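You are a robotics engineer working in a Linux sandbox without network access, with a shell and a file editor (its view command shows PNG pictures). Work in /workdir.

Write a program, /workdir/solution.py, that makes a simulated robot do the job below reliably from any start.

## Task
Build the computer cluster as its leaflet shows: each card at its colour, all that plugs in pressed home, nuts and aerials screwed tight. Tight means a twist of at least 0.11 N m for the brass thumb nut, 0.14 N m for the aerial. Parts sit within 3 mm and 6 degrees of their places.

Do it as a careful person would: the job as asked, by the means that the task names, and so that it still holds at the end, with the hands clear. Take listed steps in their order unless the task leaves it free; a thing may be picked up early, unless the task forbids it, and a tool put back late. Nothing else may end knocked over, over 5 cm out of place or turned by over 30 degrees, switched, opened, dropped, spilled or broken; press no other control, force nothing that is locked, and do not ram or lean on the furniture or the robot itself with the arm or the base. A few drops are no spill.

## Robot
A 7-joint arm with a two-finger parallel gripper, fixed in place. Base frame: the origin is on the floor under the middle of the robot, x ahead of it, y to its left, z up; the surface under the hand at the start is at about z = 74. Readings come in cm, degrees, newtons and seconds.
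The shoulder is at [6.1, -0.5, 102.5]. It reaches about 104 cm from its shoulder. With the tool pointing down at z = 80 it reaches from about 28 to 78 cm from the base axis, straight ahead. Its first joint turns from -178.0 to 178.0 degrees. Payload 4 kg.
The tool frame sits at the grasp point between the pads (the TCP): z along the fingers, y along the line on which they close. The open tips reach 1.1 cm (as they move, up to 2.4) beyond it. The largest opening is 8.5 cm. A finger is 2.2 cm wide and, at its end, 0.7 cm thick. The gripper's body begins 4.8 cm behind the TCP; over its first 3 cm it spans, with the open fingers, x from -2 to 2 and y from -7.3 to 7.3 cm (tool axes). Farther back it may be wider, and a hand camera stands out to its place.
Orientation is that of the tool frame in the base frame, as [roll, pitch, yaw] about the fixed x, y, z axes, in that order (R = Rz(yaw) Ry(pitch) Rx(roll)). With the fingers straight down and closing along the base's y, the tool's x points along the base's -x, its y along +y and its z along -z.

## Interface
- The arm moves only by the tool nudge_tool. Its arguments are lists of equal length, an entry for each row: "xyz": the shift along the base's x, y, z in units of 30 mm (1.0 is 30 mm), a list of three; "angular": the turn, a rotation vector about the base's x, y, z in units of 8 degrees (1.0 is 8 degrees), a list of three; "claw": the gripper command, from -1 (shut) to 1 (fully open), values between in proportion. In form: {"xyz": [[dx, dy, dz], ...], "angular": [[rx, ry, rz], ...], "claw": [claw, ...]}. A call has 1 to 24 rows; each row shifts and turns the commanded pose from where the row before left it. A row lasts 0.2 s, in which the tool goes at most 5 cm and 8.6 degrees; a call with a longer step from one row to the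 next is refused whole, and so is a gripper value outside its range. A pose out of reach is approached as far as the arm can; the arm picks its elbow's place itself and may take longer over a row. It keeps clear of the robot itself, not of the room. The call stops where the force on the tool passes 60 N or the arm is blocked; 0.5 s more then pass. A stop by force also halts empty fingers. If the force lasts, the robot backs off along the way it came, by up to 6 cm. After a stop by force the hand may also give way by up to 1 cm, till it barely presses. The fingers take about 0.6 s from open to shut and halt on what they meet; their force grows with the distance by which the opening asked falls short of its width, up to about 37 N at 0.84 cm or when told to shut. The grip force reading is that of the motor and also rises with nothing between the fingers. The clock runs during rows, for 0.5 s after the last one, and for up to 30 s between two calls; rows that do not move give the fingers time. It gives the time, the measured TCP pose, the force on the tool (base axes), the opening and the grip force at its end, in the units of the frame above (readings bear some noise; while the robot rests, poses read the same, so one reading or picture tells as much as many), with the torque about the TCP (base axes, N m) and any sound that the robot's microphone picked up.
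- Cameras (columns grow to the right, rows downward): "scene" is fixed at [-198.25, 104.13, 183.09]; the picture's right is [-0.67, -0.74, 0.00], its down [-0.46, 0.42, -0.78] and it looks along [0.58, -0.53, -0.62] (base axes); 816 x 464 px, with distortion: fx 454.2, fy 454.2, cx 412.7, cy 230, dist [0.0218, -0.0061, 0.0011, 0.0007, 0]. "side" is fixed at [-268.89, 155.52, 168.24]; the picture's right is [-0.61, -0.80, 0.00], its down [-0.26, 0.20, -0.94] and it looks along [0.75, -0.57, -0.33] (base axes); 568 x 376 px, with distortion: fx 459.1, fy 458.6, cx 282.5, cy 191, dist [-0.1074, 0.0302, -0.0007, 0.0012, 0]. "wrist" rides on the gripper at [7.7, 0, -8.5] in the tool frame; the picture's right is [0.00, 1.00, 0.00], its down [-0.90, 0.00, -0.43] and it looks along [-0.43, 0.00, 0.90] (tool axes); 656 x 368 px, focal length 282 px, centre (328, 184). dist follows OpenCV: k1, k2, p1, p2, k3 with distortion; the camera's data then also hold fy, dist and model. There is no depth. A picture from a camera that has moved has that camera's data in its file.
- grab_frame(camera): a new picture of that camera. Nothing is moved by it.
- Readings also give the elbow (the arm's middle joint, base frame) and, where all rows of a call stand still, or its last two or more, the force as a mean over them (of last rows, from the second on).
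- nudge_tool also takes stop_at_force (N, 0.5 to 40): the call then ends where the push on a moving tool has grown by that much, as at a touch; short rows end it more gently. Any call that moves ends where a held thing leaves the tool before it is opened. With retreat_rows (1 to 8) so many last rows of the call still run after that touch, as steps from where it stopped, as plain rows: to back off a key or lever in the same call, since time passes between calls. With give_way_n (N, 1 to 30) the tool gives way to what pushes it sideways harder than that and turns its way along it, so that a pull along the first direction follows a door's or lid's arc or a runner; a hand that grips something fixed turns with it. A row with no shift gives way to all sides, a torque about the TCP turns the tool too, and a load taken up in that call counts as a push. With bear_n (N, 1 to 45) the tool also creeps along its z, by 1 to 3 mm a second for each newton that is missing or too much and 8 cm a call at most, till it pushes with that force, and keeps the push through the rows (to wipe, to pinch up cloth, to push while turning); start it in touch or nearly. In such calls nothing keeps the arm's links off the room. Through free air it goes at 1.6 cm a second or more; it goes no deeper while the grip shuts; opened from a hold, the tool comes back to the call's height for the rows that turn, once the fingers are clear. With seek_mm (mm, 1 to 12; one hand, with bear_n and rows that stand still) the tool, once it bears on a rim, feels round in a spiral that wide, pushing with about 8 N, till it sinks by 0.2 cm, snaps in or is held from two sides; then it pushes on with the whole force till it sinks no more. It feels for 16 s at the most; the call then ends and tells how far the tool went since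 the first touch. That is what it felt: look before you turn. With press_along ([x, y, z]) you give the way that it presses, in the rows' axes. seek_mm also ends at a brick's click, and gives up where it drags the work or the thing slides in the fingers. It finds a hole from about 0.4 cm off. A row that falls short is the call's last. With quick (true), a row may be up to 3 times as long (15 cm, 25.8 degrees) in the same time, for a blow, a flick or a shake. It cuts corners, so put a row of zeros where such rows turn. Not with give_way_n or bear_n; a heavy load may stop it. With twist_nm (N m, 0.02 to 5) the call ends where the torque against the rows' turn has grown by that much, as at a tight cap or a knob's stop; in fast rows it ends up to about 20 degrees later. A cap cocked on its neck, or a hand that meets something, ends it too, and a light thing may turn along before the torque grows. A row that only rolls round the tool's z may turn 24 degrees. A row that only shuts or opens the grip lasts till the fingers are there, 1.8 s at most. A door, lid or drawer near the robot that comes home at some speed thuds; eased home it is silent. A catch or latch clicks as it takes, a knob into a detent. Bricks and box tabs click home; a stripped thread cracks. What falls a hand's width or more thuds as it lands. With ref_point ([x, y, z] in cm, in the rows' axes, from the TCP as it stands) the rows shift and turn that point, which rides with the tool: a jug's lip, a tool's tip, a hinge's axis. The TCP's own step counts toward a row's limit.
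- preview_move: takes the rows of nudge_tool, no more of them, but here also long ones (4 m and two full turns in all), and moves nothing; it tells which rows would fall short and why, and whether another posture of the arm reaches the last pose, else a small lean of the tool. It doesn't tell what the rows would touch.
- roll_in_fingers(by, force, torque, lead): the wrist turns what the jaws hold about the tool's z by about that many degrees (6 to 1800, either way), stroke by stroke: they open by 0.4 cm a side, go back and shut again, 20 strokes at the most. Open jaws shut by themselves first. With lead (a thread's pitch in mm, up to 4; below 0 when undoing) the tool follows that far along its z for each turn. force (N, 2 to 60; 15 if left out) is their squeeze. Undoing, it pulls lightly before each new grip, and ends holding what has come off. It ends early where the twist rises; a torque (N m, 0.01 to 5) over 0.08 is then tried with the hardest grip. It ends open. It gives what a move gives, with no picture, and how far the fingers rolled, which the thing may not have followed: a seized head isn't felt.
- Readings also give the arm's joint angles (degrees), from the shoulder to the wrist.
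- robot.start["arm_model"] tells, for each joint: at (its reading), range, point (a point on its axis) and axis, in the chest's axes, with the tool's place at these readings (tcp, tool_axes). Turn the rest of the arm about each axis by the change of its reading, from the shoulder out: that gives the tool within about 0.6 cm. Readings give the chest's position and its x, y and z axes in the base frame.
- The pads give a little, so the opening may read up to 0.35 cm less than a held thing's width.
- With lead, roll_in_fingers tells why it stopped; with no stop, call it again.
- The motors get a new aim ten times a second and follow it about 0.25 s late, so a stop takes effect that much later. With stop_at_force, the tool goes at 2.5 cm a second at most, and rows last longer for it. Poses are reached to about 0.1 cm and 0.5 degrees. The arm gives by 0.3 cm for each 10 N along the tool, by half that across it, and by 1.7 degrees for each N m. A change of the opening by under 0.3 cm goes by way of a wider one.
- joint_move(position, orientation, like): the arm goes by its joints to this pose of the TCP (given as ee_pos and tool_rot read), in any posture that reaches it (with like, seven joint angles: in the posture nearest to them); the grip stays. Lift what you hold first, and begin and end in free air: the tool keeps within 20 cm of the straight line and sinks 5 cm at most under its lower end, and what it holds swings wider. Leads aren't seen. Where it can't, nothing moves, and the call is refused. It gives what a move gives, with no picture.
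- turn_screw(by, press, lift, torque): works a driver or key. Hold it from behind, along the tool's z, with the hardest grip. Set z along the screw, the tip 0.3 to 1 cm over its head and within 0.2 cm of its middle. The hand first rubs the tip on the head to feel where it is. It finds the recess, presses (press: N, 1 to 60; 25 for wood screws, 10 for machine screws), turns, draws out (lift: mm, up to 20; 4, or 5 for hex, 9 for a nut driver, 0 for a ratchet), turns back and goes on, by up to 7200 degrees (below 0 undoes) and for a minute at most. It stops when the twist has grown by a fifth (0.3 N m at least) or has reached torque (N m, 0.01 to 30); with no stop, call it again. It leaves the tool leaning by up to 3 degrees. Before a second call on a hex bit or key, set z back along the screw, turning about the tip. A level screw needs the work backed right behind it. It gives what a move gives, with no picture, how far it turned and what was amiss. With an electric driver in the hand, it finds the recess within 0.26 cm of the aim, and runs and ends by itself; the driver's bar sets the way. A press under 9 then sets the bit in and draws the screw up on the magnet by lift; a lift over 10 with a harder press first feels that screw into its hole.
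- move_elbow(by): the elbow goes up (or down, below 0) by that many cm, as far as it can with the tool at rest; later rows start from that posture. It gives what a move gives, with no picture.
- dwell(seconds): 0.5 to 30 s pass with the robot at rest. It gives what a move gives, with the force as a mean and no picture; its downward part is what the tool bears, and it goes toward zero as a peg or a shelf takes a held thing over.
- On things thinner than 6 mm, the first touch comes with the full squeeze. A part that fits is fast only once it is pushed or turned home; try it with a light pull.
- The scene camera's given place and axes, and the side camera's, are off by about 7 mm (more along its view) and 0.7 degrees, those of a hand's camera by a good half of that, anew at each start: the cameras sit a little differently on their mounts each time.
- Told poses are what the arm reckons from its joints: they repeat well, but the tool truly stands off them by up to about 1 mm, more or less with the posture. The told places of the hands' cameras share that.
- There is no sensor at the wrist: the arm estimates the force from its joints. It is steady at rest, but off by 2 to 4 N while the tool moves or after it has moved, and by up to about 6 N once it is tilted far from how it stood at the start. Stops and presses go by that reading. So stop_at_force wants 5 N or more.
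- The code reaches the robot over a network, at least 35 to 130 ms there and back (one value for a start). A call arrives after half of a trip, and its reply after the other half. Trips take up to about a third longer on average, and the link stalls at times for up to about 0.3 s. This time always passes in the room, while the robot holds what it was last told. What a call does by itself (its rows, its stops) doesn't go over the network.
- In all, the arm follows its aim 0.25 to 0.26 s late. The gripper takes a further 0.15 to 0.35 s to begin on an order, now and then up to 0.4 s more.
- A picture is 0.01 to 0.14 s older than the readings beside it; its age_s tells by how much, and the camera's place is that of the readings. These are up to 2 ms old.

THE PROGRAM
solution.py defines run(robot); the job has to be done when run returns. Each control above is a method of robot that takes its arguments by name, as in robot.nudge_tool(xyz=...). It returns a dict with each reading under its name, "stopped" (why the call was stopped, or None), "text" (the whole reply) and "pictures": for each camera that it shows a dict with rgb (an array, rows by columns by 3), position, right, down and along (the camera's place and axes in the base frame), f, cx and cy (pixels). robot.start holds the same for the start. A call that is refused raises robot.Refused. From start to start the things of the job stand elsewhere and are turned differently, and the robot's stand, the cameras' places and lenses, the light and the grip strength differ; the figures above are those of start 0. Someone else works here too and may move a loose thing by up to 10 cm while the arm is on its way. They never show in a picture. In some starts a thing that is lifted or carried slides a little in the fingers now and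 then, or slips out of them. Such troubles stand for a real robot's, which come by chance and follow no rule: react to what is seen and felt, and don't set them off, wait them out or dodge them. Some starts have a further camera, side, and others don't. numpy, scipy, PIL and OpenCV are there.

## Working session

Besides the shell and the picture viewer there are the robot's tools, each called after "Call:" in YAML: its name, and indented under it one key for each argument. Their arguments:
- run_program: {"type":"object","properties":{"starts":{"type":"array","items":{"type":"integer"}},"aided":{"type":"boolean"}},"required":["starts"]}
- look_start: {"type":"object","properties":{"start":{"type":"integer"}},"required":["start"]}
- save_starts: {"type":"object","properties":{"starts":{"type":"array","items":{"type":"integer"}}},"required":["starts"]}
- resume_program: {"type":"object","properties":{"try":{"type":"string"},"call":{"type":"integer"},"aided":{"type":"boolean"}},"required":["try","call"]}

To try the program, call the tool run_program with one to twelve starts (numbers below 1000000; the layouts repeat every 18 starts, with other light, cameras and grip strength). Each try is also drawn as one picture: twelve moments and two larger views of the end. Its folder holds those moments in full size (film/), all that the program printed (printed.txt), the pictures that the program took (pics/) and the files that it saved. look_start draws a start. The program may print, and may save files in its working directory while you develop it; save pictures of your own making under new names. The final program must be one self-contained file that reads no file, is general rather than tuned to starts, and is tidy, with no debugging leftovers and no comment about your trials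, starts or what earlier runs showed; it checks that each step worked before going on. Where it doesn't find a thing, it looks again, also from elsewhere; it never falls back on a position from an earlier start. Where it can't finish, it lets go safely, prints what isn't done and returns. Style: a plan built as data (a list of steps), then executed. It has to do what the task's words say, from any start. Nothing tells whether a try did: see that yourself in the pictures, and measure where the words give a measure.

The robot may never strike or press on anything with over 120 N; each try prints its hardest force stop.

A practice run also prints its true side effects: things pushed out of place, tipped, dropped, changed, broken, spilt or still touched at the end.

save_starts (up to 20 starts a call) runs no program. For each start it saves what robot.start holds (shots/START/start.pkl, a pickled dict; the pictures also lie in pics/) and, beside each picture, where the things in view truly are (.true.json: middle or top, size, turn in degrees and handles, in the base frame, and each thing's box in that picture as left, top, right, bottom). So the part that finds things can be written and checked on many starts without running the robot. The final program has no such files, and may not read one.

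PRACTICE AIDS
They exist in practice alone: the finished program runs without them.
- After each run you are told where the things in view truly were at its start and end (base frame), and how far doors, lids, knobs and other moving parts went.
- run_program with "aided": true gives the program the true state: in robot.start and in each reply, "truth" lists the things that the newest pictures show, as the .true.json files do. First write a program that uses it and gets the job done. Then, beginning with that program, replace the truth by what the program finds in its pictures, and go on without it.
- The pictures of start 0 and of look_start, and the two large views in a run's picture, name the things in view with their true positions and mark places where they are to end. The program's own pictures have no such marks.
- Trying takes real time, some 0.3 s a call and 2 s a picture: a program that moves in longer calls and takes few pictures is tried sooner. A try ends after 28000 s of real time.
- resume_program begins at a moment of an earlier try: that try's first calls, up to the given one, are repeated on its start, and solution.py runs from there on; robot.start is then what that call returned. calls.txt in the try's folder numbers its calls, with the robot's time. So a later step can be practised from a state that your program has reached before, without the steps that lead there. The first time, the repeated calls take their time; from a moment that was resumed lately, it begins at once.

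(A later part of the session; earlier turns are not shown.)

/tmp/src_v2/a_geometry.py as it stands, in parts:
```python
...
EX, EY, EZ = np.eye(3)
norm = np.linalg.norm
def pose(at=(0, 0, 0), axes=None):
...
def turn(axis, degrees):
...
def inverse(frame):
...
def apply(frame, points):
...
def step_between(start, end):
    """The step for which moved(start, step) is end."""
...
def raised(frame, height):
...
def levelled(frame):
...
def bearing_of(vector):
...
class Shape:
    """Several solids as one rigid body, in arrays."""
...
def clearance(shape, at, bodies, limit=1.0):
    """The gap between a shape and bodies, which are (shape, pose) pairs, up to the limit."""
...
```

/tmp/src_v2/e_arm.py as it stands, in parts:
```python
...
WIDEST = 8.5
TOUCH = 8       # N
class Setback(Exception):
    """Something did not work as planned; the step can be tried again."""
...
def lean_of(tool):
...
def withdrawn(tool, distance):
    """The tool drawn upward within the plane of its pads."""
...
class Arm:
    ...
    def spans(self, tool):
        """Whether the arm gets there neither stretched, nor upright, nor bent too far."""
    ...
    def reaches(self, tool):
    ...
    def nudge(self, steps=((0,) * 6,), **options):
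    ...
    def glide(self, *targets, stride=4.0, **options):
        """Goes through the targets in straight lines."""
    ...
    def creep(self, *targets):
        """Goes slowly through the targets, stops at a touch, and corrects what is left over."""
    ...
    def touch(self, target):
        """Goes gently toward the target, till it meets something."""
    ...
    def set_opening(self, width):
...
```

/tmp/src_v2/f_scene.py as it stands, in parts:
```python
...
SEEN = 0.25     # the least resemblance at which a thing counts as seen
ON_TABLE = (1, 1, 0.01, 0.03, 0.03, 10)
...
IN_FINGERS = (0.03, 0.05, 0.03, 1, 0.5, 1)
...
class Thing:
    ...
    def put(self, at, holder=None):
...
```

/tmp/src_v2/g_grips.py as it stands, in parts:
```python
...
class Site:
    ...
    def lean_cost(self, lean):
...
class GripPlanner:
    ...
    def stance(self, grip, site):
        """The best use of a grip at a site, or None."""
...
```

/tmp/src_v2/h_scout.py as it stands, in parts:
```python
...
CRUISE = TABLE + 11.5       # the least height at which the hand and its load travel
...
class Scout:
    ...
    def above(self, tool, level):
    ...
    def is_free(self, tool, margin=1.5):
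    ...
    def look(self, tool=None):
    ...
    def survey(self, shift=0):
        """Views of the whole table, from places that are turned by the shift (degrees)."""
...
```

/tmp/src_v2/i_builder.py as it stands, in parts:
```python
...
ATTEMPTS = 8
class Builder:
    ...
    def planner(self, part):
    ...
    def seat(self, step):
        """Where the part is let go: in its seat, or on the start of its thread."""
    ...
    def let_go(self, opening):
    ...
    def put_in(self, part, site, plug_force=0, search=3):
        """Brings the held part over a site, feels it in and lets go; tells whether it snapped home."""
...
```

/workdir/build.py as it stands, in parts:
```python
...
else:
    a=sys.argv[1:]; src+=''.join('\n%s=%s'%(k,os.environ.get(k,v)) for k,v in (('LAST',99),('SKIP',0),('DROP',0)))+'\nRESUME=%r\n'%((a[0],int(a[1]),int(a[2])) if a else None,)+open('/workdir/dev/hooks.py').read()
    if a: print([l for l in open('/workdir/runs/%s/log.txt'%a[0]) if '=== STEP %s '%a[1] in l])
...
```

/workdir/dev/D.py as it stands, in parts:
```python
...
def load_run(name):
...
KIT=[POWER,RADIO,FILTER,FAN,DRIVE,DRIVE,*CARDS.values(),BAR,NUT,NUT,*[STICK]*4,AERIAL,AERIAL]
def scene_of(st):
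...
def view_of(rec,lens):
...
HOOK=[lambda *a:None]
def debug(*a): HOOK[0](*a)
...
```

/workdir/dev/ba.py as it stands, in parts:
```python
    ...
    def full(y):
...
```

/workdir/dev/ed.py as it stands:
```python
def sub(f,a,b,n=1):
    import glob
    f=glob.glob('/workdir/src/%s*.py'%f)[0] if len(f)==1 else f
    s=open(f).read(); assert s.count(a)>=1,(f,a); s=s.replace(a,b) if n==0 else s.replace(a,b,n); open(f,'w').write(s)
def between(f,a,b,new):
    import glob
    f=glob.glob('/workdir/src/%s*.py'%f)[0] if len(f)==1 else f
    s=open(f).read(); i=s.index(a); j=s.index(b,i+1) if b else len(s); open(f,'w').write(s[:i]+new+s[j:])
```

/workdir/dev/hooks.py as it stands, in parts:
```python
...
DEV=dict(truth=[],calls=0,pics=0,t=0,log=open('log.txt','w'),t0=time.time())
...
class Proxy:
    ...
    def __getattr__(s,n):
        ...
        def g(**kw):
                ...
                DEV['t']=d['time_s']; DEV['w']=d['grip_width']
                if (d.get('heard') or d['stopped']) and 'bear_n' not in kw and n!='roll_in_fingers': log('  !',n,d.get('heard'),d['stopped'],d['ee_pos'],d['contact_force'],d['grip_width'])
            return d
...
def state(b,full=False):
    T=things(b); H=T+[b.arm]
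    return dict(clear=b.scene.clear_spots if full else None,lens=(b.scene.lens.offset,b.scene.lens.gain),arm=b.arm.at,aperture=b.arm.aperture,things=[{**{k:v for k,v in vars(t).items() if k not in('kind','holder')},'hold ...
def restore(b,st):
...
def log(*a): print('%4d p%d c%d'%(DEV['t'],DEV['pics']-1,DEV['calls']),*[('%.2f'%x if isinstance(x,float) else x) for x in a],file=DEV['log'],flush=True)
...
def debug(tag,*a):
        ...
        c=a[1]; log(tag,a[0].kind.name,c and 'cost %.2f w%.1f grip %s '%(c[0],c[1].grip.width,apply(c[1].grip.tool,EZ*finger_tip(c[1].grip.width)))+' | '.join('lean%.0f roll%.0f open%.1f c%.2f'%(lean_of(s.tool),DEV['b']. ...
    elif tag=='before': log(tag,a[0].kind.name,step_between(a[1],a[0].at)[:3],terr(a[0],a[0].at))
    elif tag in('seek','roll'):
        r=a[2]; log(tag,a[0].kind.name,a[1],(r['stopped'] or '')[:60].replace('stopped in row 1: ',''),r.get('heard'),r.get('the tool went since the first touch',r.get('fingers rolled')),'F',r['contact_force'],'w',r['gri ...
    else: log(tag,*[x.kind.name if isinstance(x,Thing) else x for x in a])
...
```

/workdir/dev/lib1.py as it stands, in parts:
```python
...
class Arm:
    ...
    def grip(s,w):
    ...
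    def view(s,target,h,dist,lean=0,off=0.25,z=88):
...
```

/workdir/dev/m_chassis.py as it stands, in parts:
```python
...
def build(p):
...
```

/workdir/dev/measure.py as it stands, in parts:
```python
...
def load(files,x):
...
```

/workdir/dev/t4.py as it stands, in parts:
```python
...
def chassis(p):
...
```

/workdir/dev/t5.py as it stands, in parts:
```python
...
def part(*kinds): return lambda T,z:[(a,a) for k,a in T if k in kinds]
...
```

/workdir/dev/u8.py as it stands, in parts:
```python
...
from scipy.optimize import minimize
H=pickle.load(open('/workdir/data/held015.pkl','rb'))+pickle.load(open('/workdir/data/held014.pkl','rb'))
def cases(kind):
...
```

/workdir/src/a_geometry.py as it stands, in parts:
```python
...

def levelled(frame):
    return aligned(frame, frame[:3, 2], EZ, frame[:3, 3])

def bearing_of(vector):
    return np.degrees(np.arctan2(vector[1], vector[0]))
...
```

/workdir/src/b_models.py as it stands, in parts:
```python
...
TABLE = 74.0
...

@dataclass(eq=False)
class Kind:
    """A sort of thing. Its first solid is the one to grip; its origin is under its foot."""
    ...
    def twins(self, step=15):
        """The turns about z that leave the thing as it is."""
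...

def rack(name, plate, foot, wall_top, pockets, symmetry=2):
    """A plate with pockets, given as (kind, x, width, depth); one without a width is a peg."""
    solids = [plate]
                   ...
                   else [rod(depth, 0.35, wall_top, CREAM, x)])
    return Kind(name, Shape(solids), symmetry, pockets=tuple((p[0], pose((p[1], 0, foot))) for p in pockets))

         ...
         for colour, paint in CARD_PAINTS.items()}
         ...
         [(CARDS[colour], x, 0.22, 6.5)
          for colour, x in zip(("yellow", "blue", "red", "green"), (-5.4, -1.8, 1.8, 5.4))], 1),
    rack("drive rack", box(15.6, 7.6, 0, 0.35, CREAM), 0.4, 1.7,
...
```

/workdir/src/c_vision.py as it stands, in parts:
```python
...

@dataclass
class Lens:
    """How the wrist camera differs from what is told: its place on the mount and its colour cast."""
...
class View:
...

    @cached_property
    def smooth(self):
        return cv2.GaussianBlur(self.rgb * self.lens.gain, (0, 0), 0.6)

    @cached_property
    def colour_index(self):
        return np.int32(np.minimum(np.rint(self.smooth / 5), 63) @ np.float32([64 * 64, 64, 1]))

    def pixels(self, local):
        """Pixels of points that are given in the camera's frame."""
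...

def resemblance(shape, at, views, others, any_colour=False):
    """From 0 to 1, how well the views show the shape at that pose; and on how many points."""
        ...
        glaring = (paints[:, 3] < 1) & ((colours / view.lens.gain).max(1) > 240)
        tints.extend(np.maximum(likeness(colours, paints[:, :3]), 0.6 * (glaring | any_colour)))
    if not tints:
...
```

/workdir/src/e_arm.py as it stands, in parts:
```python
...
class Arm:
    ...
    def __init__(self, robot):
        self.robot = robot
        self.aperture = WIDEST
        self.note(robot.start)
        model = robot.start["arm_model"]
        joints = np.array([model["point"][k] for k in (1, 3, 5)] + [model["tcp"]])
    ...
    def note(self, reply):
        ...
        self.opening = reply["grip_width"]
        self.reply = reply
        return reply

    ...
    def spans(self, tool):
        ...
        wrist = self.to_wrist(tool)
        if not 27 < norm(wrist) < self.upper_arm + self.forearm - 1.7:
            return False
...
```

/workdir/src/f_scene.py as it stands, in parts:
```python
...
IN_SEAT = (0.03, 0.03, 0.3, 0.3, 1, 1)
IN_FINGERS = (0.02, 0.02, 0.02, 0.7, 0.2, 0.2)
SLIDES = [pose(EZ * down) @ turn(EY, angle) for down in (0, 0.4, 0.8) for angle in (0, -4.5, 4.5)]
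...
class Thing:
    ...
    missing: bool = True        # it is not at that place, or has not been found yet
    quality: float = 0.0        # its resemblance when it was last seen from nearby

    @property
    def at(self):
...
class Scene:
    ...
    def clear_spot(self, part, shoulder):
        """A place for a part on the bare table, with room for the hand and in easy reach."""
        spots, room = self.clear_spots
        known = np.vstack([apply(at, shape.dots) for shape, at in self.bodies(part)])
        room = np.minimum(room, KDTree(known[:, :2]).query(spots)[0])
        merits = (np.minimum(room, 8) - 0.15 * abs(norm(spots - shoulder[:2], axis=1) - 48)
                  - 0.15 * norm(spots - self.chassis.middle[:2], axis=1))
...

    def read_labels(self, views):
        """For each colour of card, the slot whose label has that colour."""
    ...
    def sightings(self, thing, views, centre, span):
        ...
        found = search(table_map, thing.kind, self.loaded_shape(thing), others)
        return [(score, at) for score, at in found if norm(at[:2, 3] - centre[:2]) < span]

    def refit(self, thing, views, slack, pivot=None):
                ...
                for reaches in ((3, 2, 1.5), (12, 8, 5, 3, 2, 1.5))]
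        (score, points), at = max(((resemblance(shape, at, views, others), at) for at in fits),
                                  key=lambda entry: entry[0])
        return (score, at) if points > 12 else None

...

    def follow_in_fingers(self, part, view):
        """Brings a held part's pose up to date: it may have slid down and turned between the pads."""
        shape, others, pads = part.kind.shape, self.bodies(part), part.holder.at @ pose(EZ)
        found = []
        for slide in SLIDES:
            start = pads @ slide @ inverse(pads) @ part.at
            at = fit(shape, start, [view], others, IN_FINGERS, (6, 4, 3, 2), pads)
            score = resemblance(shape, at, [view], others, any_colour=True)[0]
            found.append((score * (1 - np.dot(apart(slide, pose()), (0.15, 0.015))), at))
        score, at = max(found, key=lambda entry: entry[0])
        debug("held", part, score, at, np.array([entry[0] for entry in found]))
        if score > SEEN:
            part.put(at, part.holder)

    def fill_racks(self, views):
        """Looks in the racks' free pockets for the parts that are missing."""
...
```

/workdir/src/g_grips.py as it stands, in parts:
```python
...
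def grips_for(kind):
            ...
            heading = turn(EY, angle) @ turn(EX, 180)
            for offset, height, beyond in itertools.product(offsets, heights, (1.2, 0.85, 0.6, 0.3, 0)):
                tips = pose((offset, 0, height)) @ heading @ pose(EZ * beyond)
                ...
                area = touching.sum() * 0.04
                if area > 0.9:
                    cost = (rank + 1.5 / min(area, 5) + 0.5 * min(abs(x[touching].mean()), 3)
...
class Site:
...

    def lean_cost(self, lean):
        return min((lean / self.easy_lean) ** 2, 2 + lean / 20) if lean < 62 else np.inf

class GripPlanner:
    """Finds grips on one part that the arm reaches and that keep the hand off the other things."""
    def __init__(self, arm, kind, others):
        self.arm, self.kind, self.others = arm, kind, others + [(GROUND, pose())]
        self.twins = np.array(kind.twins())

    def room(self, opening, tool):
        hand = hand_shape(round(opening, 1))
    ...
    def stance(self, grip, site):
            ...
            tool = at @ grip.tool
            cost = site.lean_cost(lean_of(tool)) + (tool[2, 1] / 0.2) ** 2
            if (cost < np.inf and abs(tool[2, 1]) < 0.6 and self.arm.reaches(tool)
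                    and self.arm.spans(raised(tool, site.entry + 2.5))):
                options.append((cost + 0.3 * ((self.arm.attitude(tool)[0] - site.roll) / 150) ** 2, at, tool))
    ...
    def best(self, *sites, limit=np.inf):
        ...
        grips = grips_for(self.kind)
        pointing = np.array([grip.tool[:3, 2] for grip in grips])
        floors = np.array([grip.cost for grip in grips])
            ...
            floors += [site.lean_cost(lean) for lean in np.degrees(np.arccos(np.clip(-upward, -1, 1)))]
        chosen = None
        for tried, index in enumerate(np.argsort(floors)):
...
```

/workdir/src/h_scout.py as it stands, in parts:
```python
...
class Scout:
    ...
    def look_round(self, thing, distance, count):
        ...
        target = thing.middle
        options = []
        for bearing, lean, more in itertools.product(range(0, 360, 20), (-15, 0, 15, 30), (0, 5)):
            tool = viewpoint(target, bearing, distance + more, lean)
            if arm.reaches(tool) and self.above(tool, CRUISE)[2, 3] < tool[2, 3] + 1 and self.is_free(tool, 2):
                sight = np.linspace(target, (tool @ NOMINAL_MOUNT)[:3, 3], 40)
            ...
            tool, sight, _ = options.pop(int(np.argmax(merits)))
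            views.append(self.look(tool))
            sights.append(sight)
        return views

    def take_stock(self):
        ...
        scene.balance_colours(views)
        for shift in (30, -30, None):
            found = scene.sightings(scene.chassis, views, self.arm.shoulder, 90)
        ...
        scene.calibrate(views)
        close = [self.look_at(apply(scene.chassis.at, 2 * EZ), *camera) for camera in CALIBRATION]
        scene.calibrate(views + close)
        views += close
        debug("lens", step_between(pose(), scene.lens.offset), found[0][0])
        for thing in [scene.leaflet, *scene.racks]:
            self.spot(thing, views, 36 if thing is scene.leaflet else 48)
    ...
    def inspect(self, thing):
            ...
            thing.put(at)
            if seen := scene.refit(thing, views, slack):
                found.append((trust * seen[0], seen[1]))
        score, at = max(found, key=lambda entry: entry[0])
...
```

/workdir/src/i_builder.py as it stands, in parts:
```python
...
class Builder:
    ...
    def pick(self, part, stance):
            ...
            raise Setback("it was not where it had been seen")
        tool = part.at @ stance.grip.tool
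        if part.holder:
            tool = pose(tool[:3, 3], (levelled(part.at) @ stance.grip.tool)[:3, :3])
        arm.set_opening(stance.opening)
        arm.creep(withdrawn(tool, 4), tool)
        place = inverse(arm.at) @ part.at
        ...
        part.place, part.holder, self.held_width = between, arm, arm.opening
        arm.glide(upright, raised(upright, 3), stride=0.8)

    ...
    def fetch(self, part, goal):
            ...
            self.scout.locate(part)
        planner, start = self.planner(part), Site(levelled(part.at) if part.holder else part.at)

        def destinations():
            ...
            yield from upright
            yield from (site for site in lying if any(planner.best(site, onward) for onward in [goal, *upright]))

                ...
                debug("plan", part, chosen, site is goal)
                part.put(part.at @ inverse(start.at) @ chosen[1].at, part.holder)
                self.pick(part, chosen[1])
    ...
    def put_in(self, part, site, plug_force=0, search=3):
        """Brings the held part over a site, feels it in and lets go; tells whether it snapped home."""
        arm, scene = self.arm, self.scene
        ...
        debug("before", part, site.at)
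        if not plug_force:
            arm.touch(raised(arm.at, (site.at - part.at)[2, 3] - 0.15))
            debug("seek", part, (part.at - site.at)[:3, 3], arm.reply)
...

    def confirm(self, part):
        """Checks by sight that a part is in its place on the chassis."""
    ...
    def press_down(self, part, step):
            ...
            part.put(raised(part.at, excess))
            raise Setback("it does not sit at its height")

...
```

```bash
cd /workdir/dev && cat > e1.py <<'E'
from ed import *
# vision
sub('c','''    def pixels(self, local):''','''    @cached_property
    def ridges(self):
        """From 0 to 1, how clearly each pixel lies on a sharp edge that runs across the picture."""
        slope = norm(np.gradient(cv2.blur(np.log(self.smooth + 15), (5, 1)), axis=0), axis=2)
        sharp = np.maximum(slope - cv2.blur(slope, (1, 7)), 0)
        return sharp / (cv2.dilate(sharp, np.ones((5, 1))) + 0.03)

    def pixels(self, local):''')
open('../src/c_vision.py','a').write('''

class Imprint:
    """How a part looked in the fingers when they shut, to tell later how it has slid between the pads."""
    SLIDES = np.array(list(itertools.product(np.arange(-10, 31) * 0.04, np.arange(-36, 37) * 0.3, (0, 1, 2))))

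    def __init__(self, view, shape, place, tool, others):
        self.place, self.slide = place, np.zeros(3)
        corners = view.project(apply(tool @ place, shape.corners)).reshape(-1, 2)
        (left, top), (right, bottom) = np.int32(corners.min(0) - 4), np.int32(corners.max(0) + 4)
        pixels = np.mgrid[left:right:max((right - left) // 12, 2), top:bottom].reshape(2, -1).T
        pixels = pixels[view.inside(pixels)]
        tracer, depth = Tracer(view, [(shape, tool @ place)] + others), np.full(len(pixels), np.nan)
        for down in (3, -3, 0):
            casts = [tracer.cast(pixels + (aside, down)) for aside in (0, -3, 3)]
            own = np.all([(solid >= 0) & (solid < len(shape.solids)) for _, solid, _ in casts], axis=0)
            depth[own] = casts[0][0][own]
        hidden = Tracer(view, others)
        keep = np.all([hidden.cast(pixels + (0, down))[0] > depth for down in (-4, 4)], axis=0)
        self.points = apply(inverse(tool) @ view.camera, view.rays(pixels[keep]) * depth[keep, None])
        self.ridges = view.ridges[pixels[keep, 1], pixels[keep, 0]]

    def find(self, view, tool):
        """The part's pose in the tool's frame, as a later view shows it."""
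        down, angle, pivot = self.SLIDES.T
        moves = np.tile(pose(), (len(down), 1, 1))
        moves[:, :3, :3] = Rotation.from_rotvec(np.outer(angle, EY), degrees=True).as_matrix()
        moves[:, :3, 3] = np.outer(down + pivot, EZ) - pivot[:, None] * moves[:, :3, 2]
        points, scores = np.c_[self.points, np.ones(len(self.points))], []
        for chunk in np.array_split(inverse(view.camera) @ tool @ moves, 30):
            pixels = view.pixels(points @ chunk[:, :3].swapaxes(1, 2)).astype(np.float32)
            scores.extend(cv2.remap(view.ridges, pixels, None, cv2.INTER_LINEAR) @ (self.ridges - 0.25))
        scores = np.array(scores) / (self.ridges @ np.maximum(self.ridges - 0.25, 0) + 1)
        change = norm((self.SLIDES - self.slide) / (0.5, 5, np.inf), axis=1)
        best = np.argmax(scores - 0.15 * (change > 0.2) - 0.04 * change)
        debug("imprint", self.SLIDES[best], scores[best], scores[change <= 0.2].max(), scores[change > 0.2].max())
        self.slide = self.SLIDES[best]
        return moves[best] @ self.place
''')
# models
sub('b','''def rack(name, plate, foot, wall_top, pockets, symmetry=2):
    """A plate with pockets, given as (kind, x, width, depth); one without a width is a peg."""''','''def rack(name, plate, foot, wall_top, pockets, symmetry=2, lean=0):
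    """A plate with pockets, given as (kind, x, width, depth); one without a width is a peg."""''')
sub('b','''    return Kind(name, Shape(solids), symmetry, pockets=tuple((p[0], pose((p[1], 0, foot))) for p in pockets))''','''    places = tuple((kind, pose((x, 0, foot)) @ turn(EY, lean)) for kind, x, _, _ in pockets)
    return Kind(name, Shape(solids), symmetry, pockets=places)''')
sub('b','(-5.4, -1.8, 1.8, 5.4))], 1),','(-5.4, -1.8, 1.8, 5.4))], 1, lean=2.6),')
# arm
sub('e','''        self.aperture = WIDEST
        self.note''','''        self.aperture = WIDEST
        self.latched = False    # a plug was heard to snap home, and not to pop out again
        self.note''')
sub('e','''        self.reply = reply
''','''        heard = str(reply.get("heard"))
        self.latched = (self.latched or "snap" in heard) and "pop" not in heard
        self.reply = reply
''')
sub('e','''        if not 27 < norm(wrist) < self.upper_arm + self.forearm - 1.7:''','''        if not 27 < norm(wrist) < self.upper_arm + self.forearm - 1.7 or abs(bearing_of(wrist)) > 112:''')
# scene
between('f','IN_FINGERS = ','ANYHOW','IN_FINGERS = (0.001, 0.03, 0.001, 1, 0.01, 0.3)\n')
sub('f','''    quality: float = 0.0        # its resemblance when it was last seen from nearby
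''','''    quality: float = 0.0        # its resemblance when it was last seen from nearby
    imprint: Imprint = None     # of its latest grip
''')
between('f','''    def follow_in_fingers''','''    def fill_racks''','''    def follow_in_fingers(self, part, view):
        """Brings a held part's pose up to date: it may have slid between the pads, or hang askew."""
        shape, others, tool = part.kind.shape, self.bodies(part), part.holder.at
        slid, pads, found = tool @ part.imprint.find(view, tool), tool @ pose(1.7 * EZ), []
        for skew in (0, -2, 2) if part.kind in CARDS.values() else (0,):
            at = fit(shape, pads @ turn(EX, skew) @ inverse(pads) @ slid, [view], others, IN_FINGERS, pivot=pads)
            found.append((resemblance(shape, at, [view], others)[0] - 0.01 * abs(skew), at))
        score, at = max(found, key=lambda entry: entry[0])
        debug("held", part, score, at if score > 1.5 * SEEN else slid)
        part.put(at if score > 1.5 * SEEN else slid, part.holder)

''')
sub('c',', any_colour=False','')
sub('c','0.6 * (glaring | any_colour)','0.6 * glaring')
sub('f','''        return [(score, at) for score, at in found if norm(at[:2, 3] - centre[:2]) < span]''','''        return [(score, at) for score, at in found
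                if norm(at[:2, 3] - centre[:2]) < span and clearance(thing.kind.shape, at, others) > -0.3]''')
sub('f','''        (score, points), at = max(((resemblance(shape, at, views, others), at) for at in fits),
                                  key=lambda entry: entry[0])
        return (score, at) if points > 12 else None''','''        near, far = ((*resemblance(shape, at, views, others), at) for at in fits)
        score, points, at = far if far[0] > 1.1 * near[0] else near
        return (score, at) if points > 12 else None''')
sub('f','''        room = np.minimum(room, KDTree(known[:, :2]).query(spots)[0])
''','''        outline = ConvexHull(known[:, :2]).equations
        within = -(spots @ outline[:, :2].T + outline[:, 2]).max(1)
        room = np.min([room, KDTree(known[:, :2]).query(spots)[0], within + 1], axis=0)
''')
sub('f','on the bare table, with room','on the bare table among the other things, with room')
# grips
sub('g','''@dataclass
class Grip:''','''@dataclass(eq=False)
class Grip:''')
sub('g','''@dataclass
class Site:''','''@dataclass(eq=False)
class Site:''')
sub('g','(1.2, 0.85, 0.6, 0.3, 0)):','(1.2, 0.85, 0.5, 0.25, 0, -0.25, -0.5)):')
sub('g','if area > 0.9:','if area > 0.4:')
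sub('g','''        self.twins = np.array(kind.twins())
''','''        self.twins = np.array(kind.twins())
        self.stance = lru_cache(maxsize=None)(self.stance)
''')
between('g','''        pointing = np.array''','''        chosen = None''','''        tools = np.array([grip.tool @ pose(EZ * finger_tip(grip.width)) for grip in grips])
        floors = np.array([grip.cost for grip in grips])
        for site in sites:
            x, y, z, height = np.einsum("tk,gkj->jgt", (site.at @ self.twins)[:, 2], tools)
            costs = site.lean_cost(np.degrees(np.arccos(np.clip(-z, -1, 1))), y)
            floors += np.where(height - 1.1 * abs(x) > TABLE, costs, np.inf).min(1)
''')
between('g','''    def lean_cost''','''class GripPlanner''','''    def lean_cost(self, lean, skew):
        """The cost of a hand's lean (degrees), with the line on which its fingers close rising by the skew."""
        cost = np.minimum((lean / self.easy_lean) ** 2, 2 + lean / 20) + (skew / 0.2) ** 2
        return np.where((lean < 62) & (abs(skew) < 0.6), cost, np.inf)


''')
sub('g','''            cost = site.lean_cost(lean_of(tool)) + (tool[2, 1] / 0.2) ** 2
            if (cost < np.inf and abs(tool[2, 1]) < 0.6 and self.arm.reaches(tool)
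                    and self.arm.spans(raised(tool, site.entry + 2.5))):''','''            cost = site.lean_cost(lean_of(tool), tool[2, 1])
            if cost < np.inf and self.arm.reaches(tool) and self.arm.spans(raised(tool, site.entry + 2.5)):''')
# scout
between('h','''        for shift in (30, -30, None):''','''        close = [''','''        for shift in (12, 24, None):
            if scene.find_chassis(views, self.arm.shoulder):
                break
            if shift is None:
                raise Setback("the chassis was not found")
            views += self.survey(shift)
''')
sub('h',', found[0][0])\n',')\n')
sub('f','''    def read_labels''','''    def find_chassis(self, views, centre):
        """Tells whether the views show the chassis, once the camera is calibrated on it."""
        for _, at in self.sightings(self.chassis, views, centre, 90)[:3]:
            self.chassis.put(at)
            self.calibrate(views)
            if resemblance(CHASSIS.shape, self.chassis.at, views, [])[0] > 1.2 * SEEN:
                return True
            self.lens.offset, self.chassis.missing = pose(), True
        return False

    def read_labels''')
sub('h','''        options = []
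        for bearing,''','''        options, middle = [], self.scene.chassis.middle
        bounds = max(42, norm((target - middle)[:2]) + 5)
        for bearing,''')
sub('h','''            if arm.reaches(tool) and self.above(tool, CRUISE)[2, 3] < tool[2, 3] + 1 and self.is_free(tool, 2):''','''            outliers = apply(tool, [(0, 0, 0), NOMINAL_MOUNT[:3, 3], -EZ * arm.hand_length]) - middle
            if (arm.reaches(tool) and norm(outliers[:, :2], axis=1).max() < bounds
                    and self.above(tool, CRUISE)[2, 3] < tool[2, 3] + 1 and self.is_free(tool, 2)):''')
sub('h','''            views.append(self.look(tool))
            sights.append(sight)''','''            sights.append(sight)
            with contextlib.suppress(Setback):
                views.append(self.look(tool))''')
sub('h','''            if seen := scene.refit(thing, views, slack):
''','''            seen = scene.refit(thing, views, slack)
            gap = seen and clearance(thing.kind.shape, seen[1], scene.bodies(thing))
            if seen and gap > -0.35 and (slack is ON_TABLE or gap < 0.4):
''')
# builder
between('i','''        tool = part.at @ stance.grip.tool
        if part.holder:''','''        arm.set_opening(stance.opening)
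        arm.creep(withdrawn(tool, 4)''','''        tool = part.at @ stance.grip.tool
''')
sub('i','''        arm.glide(upright, raised(upright, 3), stride=0.8)''','''        part.imprint = Imprint(self.scout.look(), part.kind.shape, between, arm.at, scene.bodies(part))
        debug("imprinted", part)
        arm.glide(upright, raised(upright, 3), stride=0.8)''')
sub('i','Site(levelled(part.at) if part.holder else part.at)','Site(part.at)')
sub('i','part.put(part.at @ inverse(start.at) @ chosen[1].at, part.holder)','part.put(chosen[1].at, part.holder)')
between('a','def levelled','def bearing_of','')
sub('i','''            yield from (site for site in lying if any(planner.best(site, onward) for onward in [goal, *upright]))''','''            yield from (site for site in lying if planner.best(start, site)
                        and any(planner.best(site, onward) for onward in [goal, *upright]))''')
between('i','''        if not plug_force:
            arm.touch''','''    def confirm''','''        self.feel_in(part, site, plug_force, search)
        self.let_go(stance.opening)
        part.put(site.at @ twin, site.holder)

    def feel_in(self, part, site, plug_force, search):
        """Lowers the held part till it bears, feels round for the opening if need be, and presses a plug in."""
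        arm = self.arm

        def entered():
            offset = (part.at - site.at)[:3, 3]
            debug("seek", part, offset, arm.reply)
            return offset[2] < 0.55 * site.entry and norm(offset[:2]) < 0.45

        arm.touch(raised(arm.at, (site.at - part.at)[2, 3] - 0.25))
        if not site.holder:
            return
        if not entered():
            arm.nudge(bear_n=plug_force or TOUCH, seek_mm=search, press_along=[0, 0, -1])
        if entered() and plug_force and not arm.latched:
            arm.nudge(np.zeros((8, 6)), bear_n=plug_force, press_along=[0, 0, -1])
        if not entered() and not (plug_force and arm.latched):
            arm.glide(raised(arm.at, 1.5), stride=1)
            raise Setback("it did not go in")

''')
sub('i','''feels it in and lets go; tells whether it snapped home."""''','''feels it in and lets go."""')
sub('i','''        if abs(excess) > 0.3:
            part.put(raised(part.at, excess))
            raise Setback("it does not sit at its height")''','''        if not (arm.latched if step.plug_force else abs(excess) < 0.3):
            part.put(raised(part.at, excess))
            raise Setback("it is not home")''')
sub('i','and feels by its height that it is home','and checks by its snap or its height that it is home')
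sub('i','seat, snapped = self.seat(step), False','seat = self.seat(step)')
sub('i','snapped = self.put_in(part, site, step','self.put_in(part, site, step')
sub('i','elif not snapped:','elif not self.arm.latched:')
sub('i','''        for failures in range(ATTEMPTS):''','''        self.arm.latched = False
        for failures in range(ATTEMPTS):''')
# hooks
h='/workdir/dev/hooks.py'
sub(h,"if k not in('kind','holder')","if k not in('kind','holder','imprint')")
sub(h,"    elif tag=='before':","""    elif tag=='imprinted':
        log(tag,a[0].kind.name)
        if FAKE and id(a[0]) not in DEV:
            DEV[id(a[0])]=1; arm=DEV['b'].arm; rng=DEV.setdefault('rng',np.random.default_rng(int(arm.at[0,3]*100))); w=arm.opening; at0=arm.at
            z,ang=rng.uniform(.2,.3 if a[0].kind in(BAR,NUT) else .6),rng.uniform(-6,6); P=pose(EZ*rng.uniform(0,2)); S=P@pose(EZ*z)@turn(EY,ang)@inverse(P)
            arm.set_opening(w+.6); arm.creep(at0@inverse(S)); arm.set_opening(0); S=inverse(arm.at)@at0
            log('FAKE',a[0].kind.name,z,ang,step_between(a[0].place,S@a[0].place)[:3]); pickle.dump(S,open('fake%d.pkl'%(DEV['pics']-1),'wb'))
            arm.glide(raised(arm.at,3),stride=.8); g=arm.glide
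            def once(*a,**k): del arm.glide
            arm.glide=once
    elif tag=='before':""")
sub(h,"        r=a[2]; log(","        r=a[2]\n        if DEV.get('last') is r: return\n        DEV['last']=r; log(")
sub(h,"and 'bear_n' not in kw and n!='roll_in_fingers'","and 'bear_n' not in kw and n!='roll_in_fingers' and (d.get('heard') or kw.get('stop_at_force')!=TOUCH)")
sub(h,"d.get('heard'),d['stopped'],d['ee_pos']","d.get('heard'),(d['stopped'] or '')[:60],d['ee_pos']")
sub('/workdir/build.py',"('DROP',0))","('DROP',0),('FAKE',0))")
E
python e1.py && cat > u7.py <<'E'
from D import *
H=pickle.load(open('/workdir/data/held015.pkl','rb')); R={}; last={}
HOOK[0]=lambda *a: last.update(a=a)
t=time.time()
for h in H:
    s=scene_of(h['rec']['state']); part=s.parts[h['k']]; part.place=h['place']; v=view_of(h['rec'],s.lens)
    if h['p']==h['first']: im=Imprint(v,part.kind.shape,part.place,s.arm.at,s.bodies(part)); continue
    im.find(v,s.arm.at); a=last['a']; n=part.kind.name.split()[-1]; R.setdefault(n,[]).append((a[3],a[4]))
    if abs(a[1][0])>.1 or abs(a[1][1])>1: print(h['run'][9:],h['p'],n,a[1],np.round(a[2:],2))
for k,v in R.items(): print(k,len(v),np.median(v,0).round(2),np.min(v,0).round(2))
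print(time.time()-t)
L=load_run('015_start24'); s=Scene(KIT); V_=[view_of(r,s.lens) for r in L[:9]]; s.balance_colours(V_); print(s.find_chassis(V_,np.array([6,0,102.])),resemblance(CHASSIS.shape,s.chassis.at,V_,[]))
s.chassis.put(s.chassis.at@turn(EZ,180)); s.calibrate(V_); print(resemblance(CHASSIS.shape,s.chassis.at,V_,[]))
E
python u7.py
```

```text
18 53 53 red card [ 0.15  0.06 -0.36] tilt 0/2 mid [-1.   0.   5.6] lean 0
18 54 53 red card [ 0.12 -0.01 -0.37] tilt 0/2 mid [-1.   0.   5.6] lean 0
18 55 53 red card [ 0.14  0.11 -0.44] tilt 0/1 mid [-1.   0.   5.6] lean 0
18 80 78 yellow card [-0.24  0.01 -0.13] tilt 0/3 mid [-0.4  0.   5.2] lean 7
18 82 78 yellow card [-0.26  0.08 -0.1 ] tilt 0/3 mid [-0.4  0.   5.2] lean 7
18 84 78 yellow card [-0.27  0.09 -0.1 ] tilt 6/2 mid [-0.4  0.   5.2] lean 13
18 85 78 yellow card [-0.28  0.09 -0.11] tilt 3/2 mid [-0.4  0.   5.2] lean 10
18 91 91 blue card [-0.53  0.03  0.5 ] tilt 0/5 mid [-0.4  0.   6. ] lean 7
18 92 91 blue card [-0.53  0.13  0.48] tilt 3/1 mid [-0.4  0.   6. ] lean 11
21 17 17 power module [ 0.47 -0.01 -0.07] tilt 0/1 mid [ 0.  -0.   2.3] lean 0
21 18 17 power module [ 0.39 -0.05  0.01] tilt 6/6 mid [ 0.  -0.   2.3] lean 6
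21 47 47 red card [0.2  0.01 0.34] tilt 0/4 mid [-1.4  0.   5.1] lean 7
21 48 47 red card [ 0.29 -0.    0.32] tilt 0/4 mid [-1.4  0.   5.1] lean 7
21 49 47 red card [ 0.27 -0.02  0.27] tilt 0/4 mid [-1.4  0.   5.1] lean 7
21 50 47 red card [ 0.23 -0.03  0.29] tilt 0/4 mid [-1.4  0.   5.1] lean 7
21 51 47 red card [ 0.3  -0.03  0.28] tilt 0/6 mid [-1.4  0.   5.1] lean 7
21 52 47 red card [0.38 0.02 0.25] tilt 5/1 mid [-1.4  0.   5.1] lean 2
23 117 117 yellow card [-0.12 -0.05  0.07] tilt 0/3 mid [0.  0.  5.7] lean 0
23 118 117 yellow card [-0.07 -0.12  0.07] tilt 0/3 mid [0.  0.  5.7] lean 0
23 125 125 blue card [-0.1  -0.01  0.07] tilt 0/3 mid [0.  0.  5.6] lean 0
23 126 125 blue card [-0.07 -0.14 -0.02] tilt 0/3 mid [0.  0.  5.6] lean 0
25 61 59 blue card [0.31 0.13 0.01] tilt 0/4 mid [-0.5  0.   6. ] lean 7
25 62 59 blue card [0.21 0.04 0.01] tilt 0/4 mid [-0.5  0.   6. ] lean 7
28 50 49 drive [-0.04 -0.01  0.49] tilt 0/0 mid [-0.   0.   4.8] lean 0
28 57 57 yellow card [-0.09 -0.13 -0.02] tilt 0/3 mid [-0.8  0.   5.5] lean 15
28 58 57 yellow card [-0.11 -0.16 -0.02] tilt 0/3 mid [-0.8  0.   5.5] lean 15
29 33 33 fan [ 0.36 -0.08  0.01] tilt 0/0 mid [-1.  -0.   3.8] lean 0
29 34 33 fan [ 0.32  0.03 -0.06] tilt 0/0 mid [-1.  -0.   3.8] lean 0
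29 49 49 yellow card [-0.01 -0.14  0.  ] tilt 0/3 mid [0.  0.  5.7] lean 0
31 20 20 power module [0.36 0.01 0.04] tilt 0/1 mid [0.1 0.  2.4] lean 0
31 21 20 power module [0.34 0.08 0.04] tilt 2/2 mid [0.1 0.  2.4] lean 2
31 62 60 blue card [ 0.38  0.02 -0.06] tilt 0/3 mid [-0.4  0.   6. ] lean 7
31 63 60 blue card [ 0.46 -0.04 -0.05] tilt 0/4 mid [-0.4  0.   6. ] lean 7
module 24 [-0.015 -0.01  -0.007] [0.083 0.03  0.096]
filter 14 [-0.041 -0.013  0.004] [0.071 0.062 0.046]
fan 12 [-0.094 -0.004  0.004] [0.11  0.056 0.036]
drive 27 [ 0.002 -0.018 -0.008] [0.108 0.078 0.053]
card 49 [ 0.011 -0.079  0.012] [0.111 0.099 0.081]
bar 10 [-0.062 -0.022 -0.001] [0.098 0.035 0.046]
stick 40 [-0.018  0.005 -0.029] [0.091 0.063 0.045]
nut 6 [-0.074  0.028 -0.074] [0.17  0.016 0.025]
aerial 1 [-0.207  0.018 -0.107] [0. 0. 0.]  File "/workdir/dev/e1.py", line 218
    for failures in range(ATTEMPTS):''')
                                    ^
SyntaxError: unterminated triple-quoted string literal (detected at line 236)
```

```bash
cd /workdir && ls && ls dev src && wc -l src/*.py && grep -n "feels it in" dev/e1.py
```

```text
build.py
data
dev
pics
runs
shots
solution.py
src
start0
v
dev:
D.py
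ba.py
cal11.pkl
e1.py
ed.py
hand.py
held_data.py
hooks.py
lib0.py
lib1.py
m_chassis.py
m_joint.py
m_parts.py
measure.py
mont.py
ortho.py
ov.py
ovt.py
par_chassis.pkl
pics.py
t1.py
t2.py
t3.py
t4.py
t5.py
t6.py
t7.py
t8.py
u1.py
u2.py
u3.py
u4.py
u5.py
u6.py
u7.py
u8.py
u9.py
x11.npy
x11b.npy

src:
a_geometry.py
b_models.py
c_vision.py
d_search.py
e_arm.py
f_scene.py
g_grips.py
h_scout.py
i_builder.py
  175 src/a_geometry.py
  159 src/b_models.py
  259 src/c_vision.py
  133 src/d_search.py
  138 src/e_arm.py
  169 src/f_scene.py
  133 src/g_grips.py
  189 src/h_scout.py
  319 src/i_builder.py
 1674 total
207:sub('i','''feels it in and lets go; tells whether it snapped home."""''','''feels it in and lets go."""')
```

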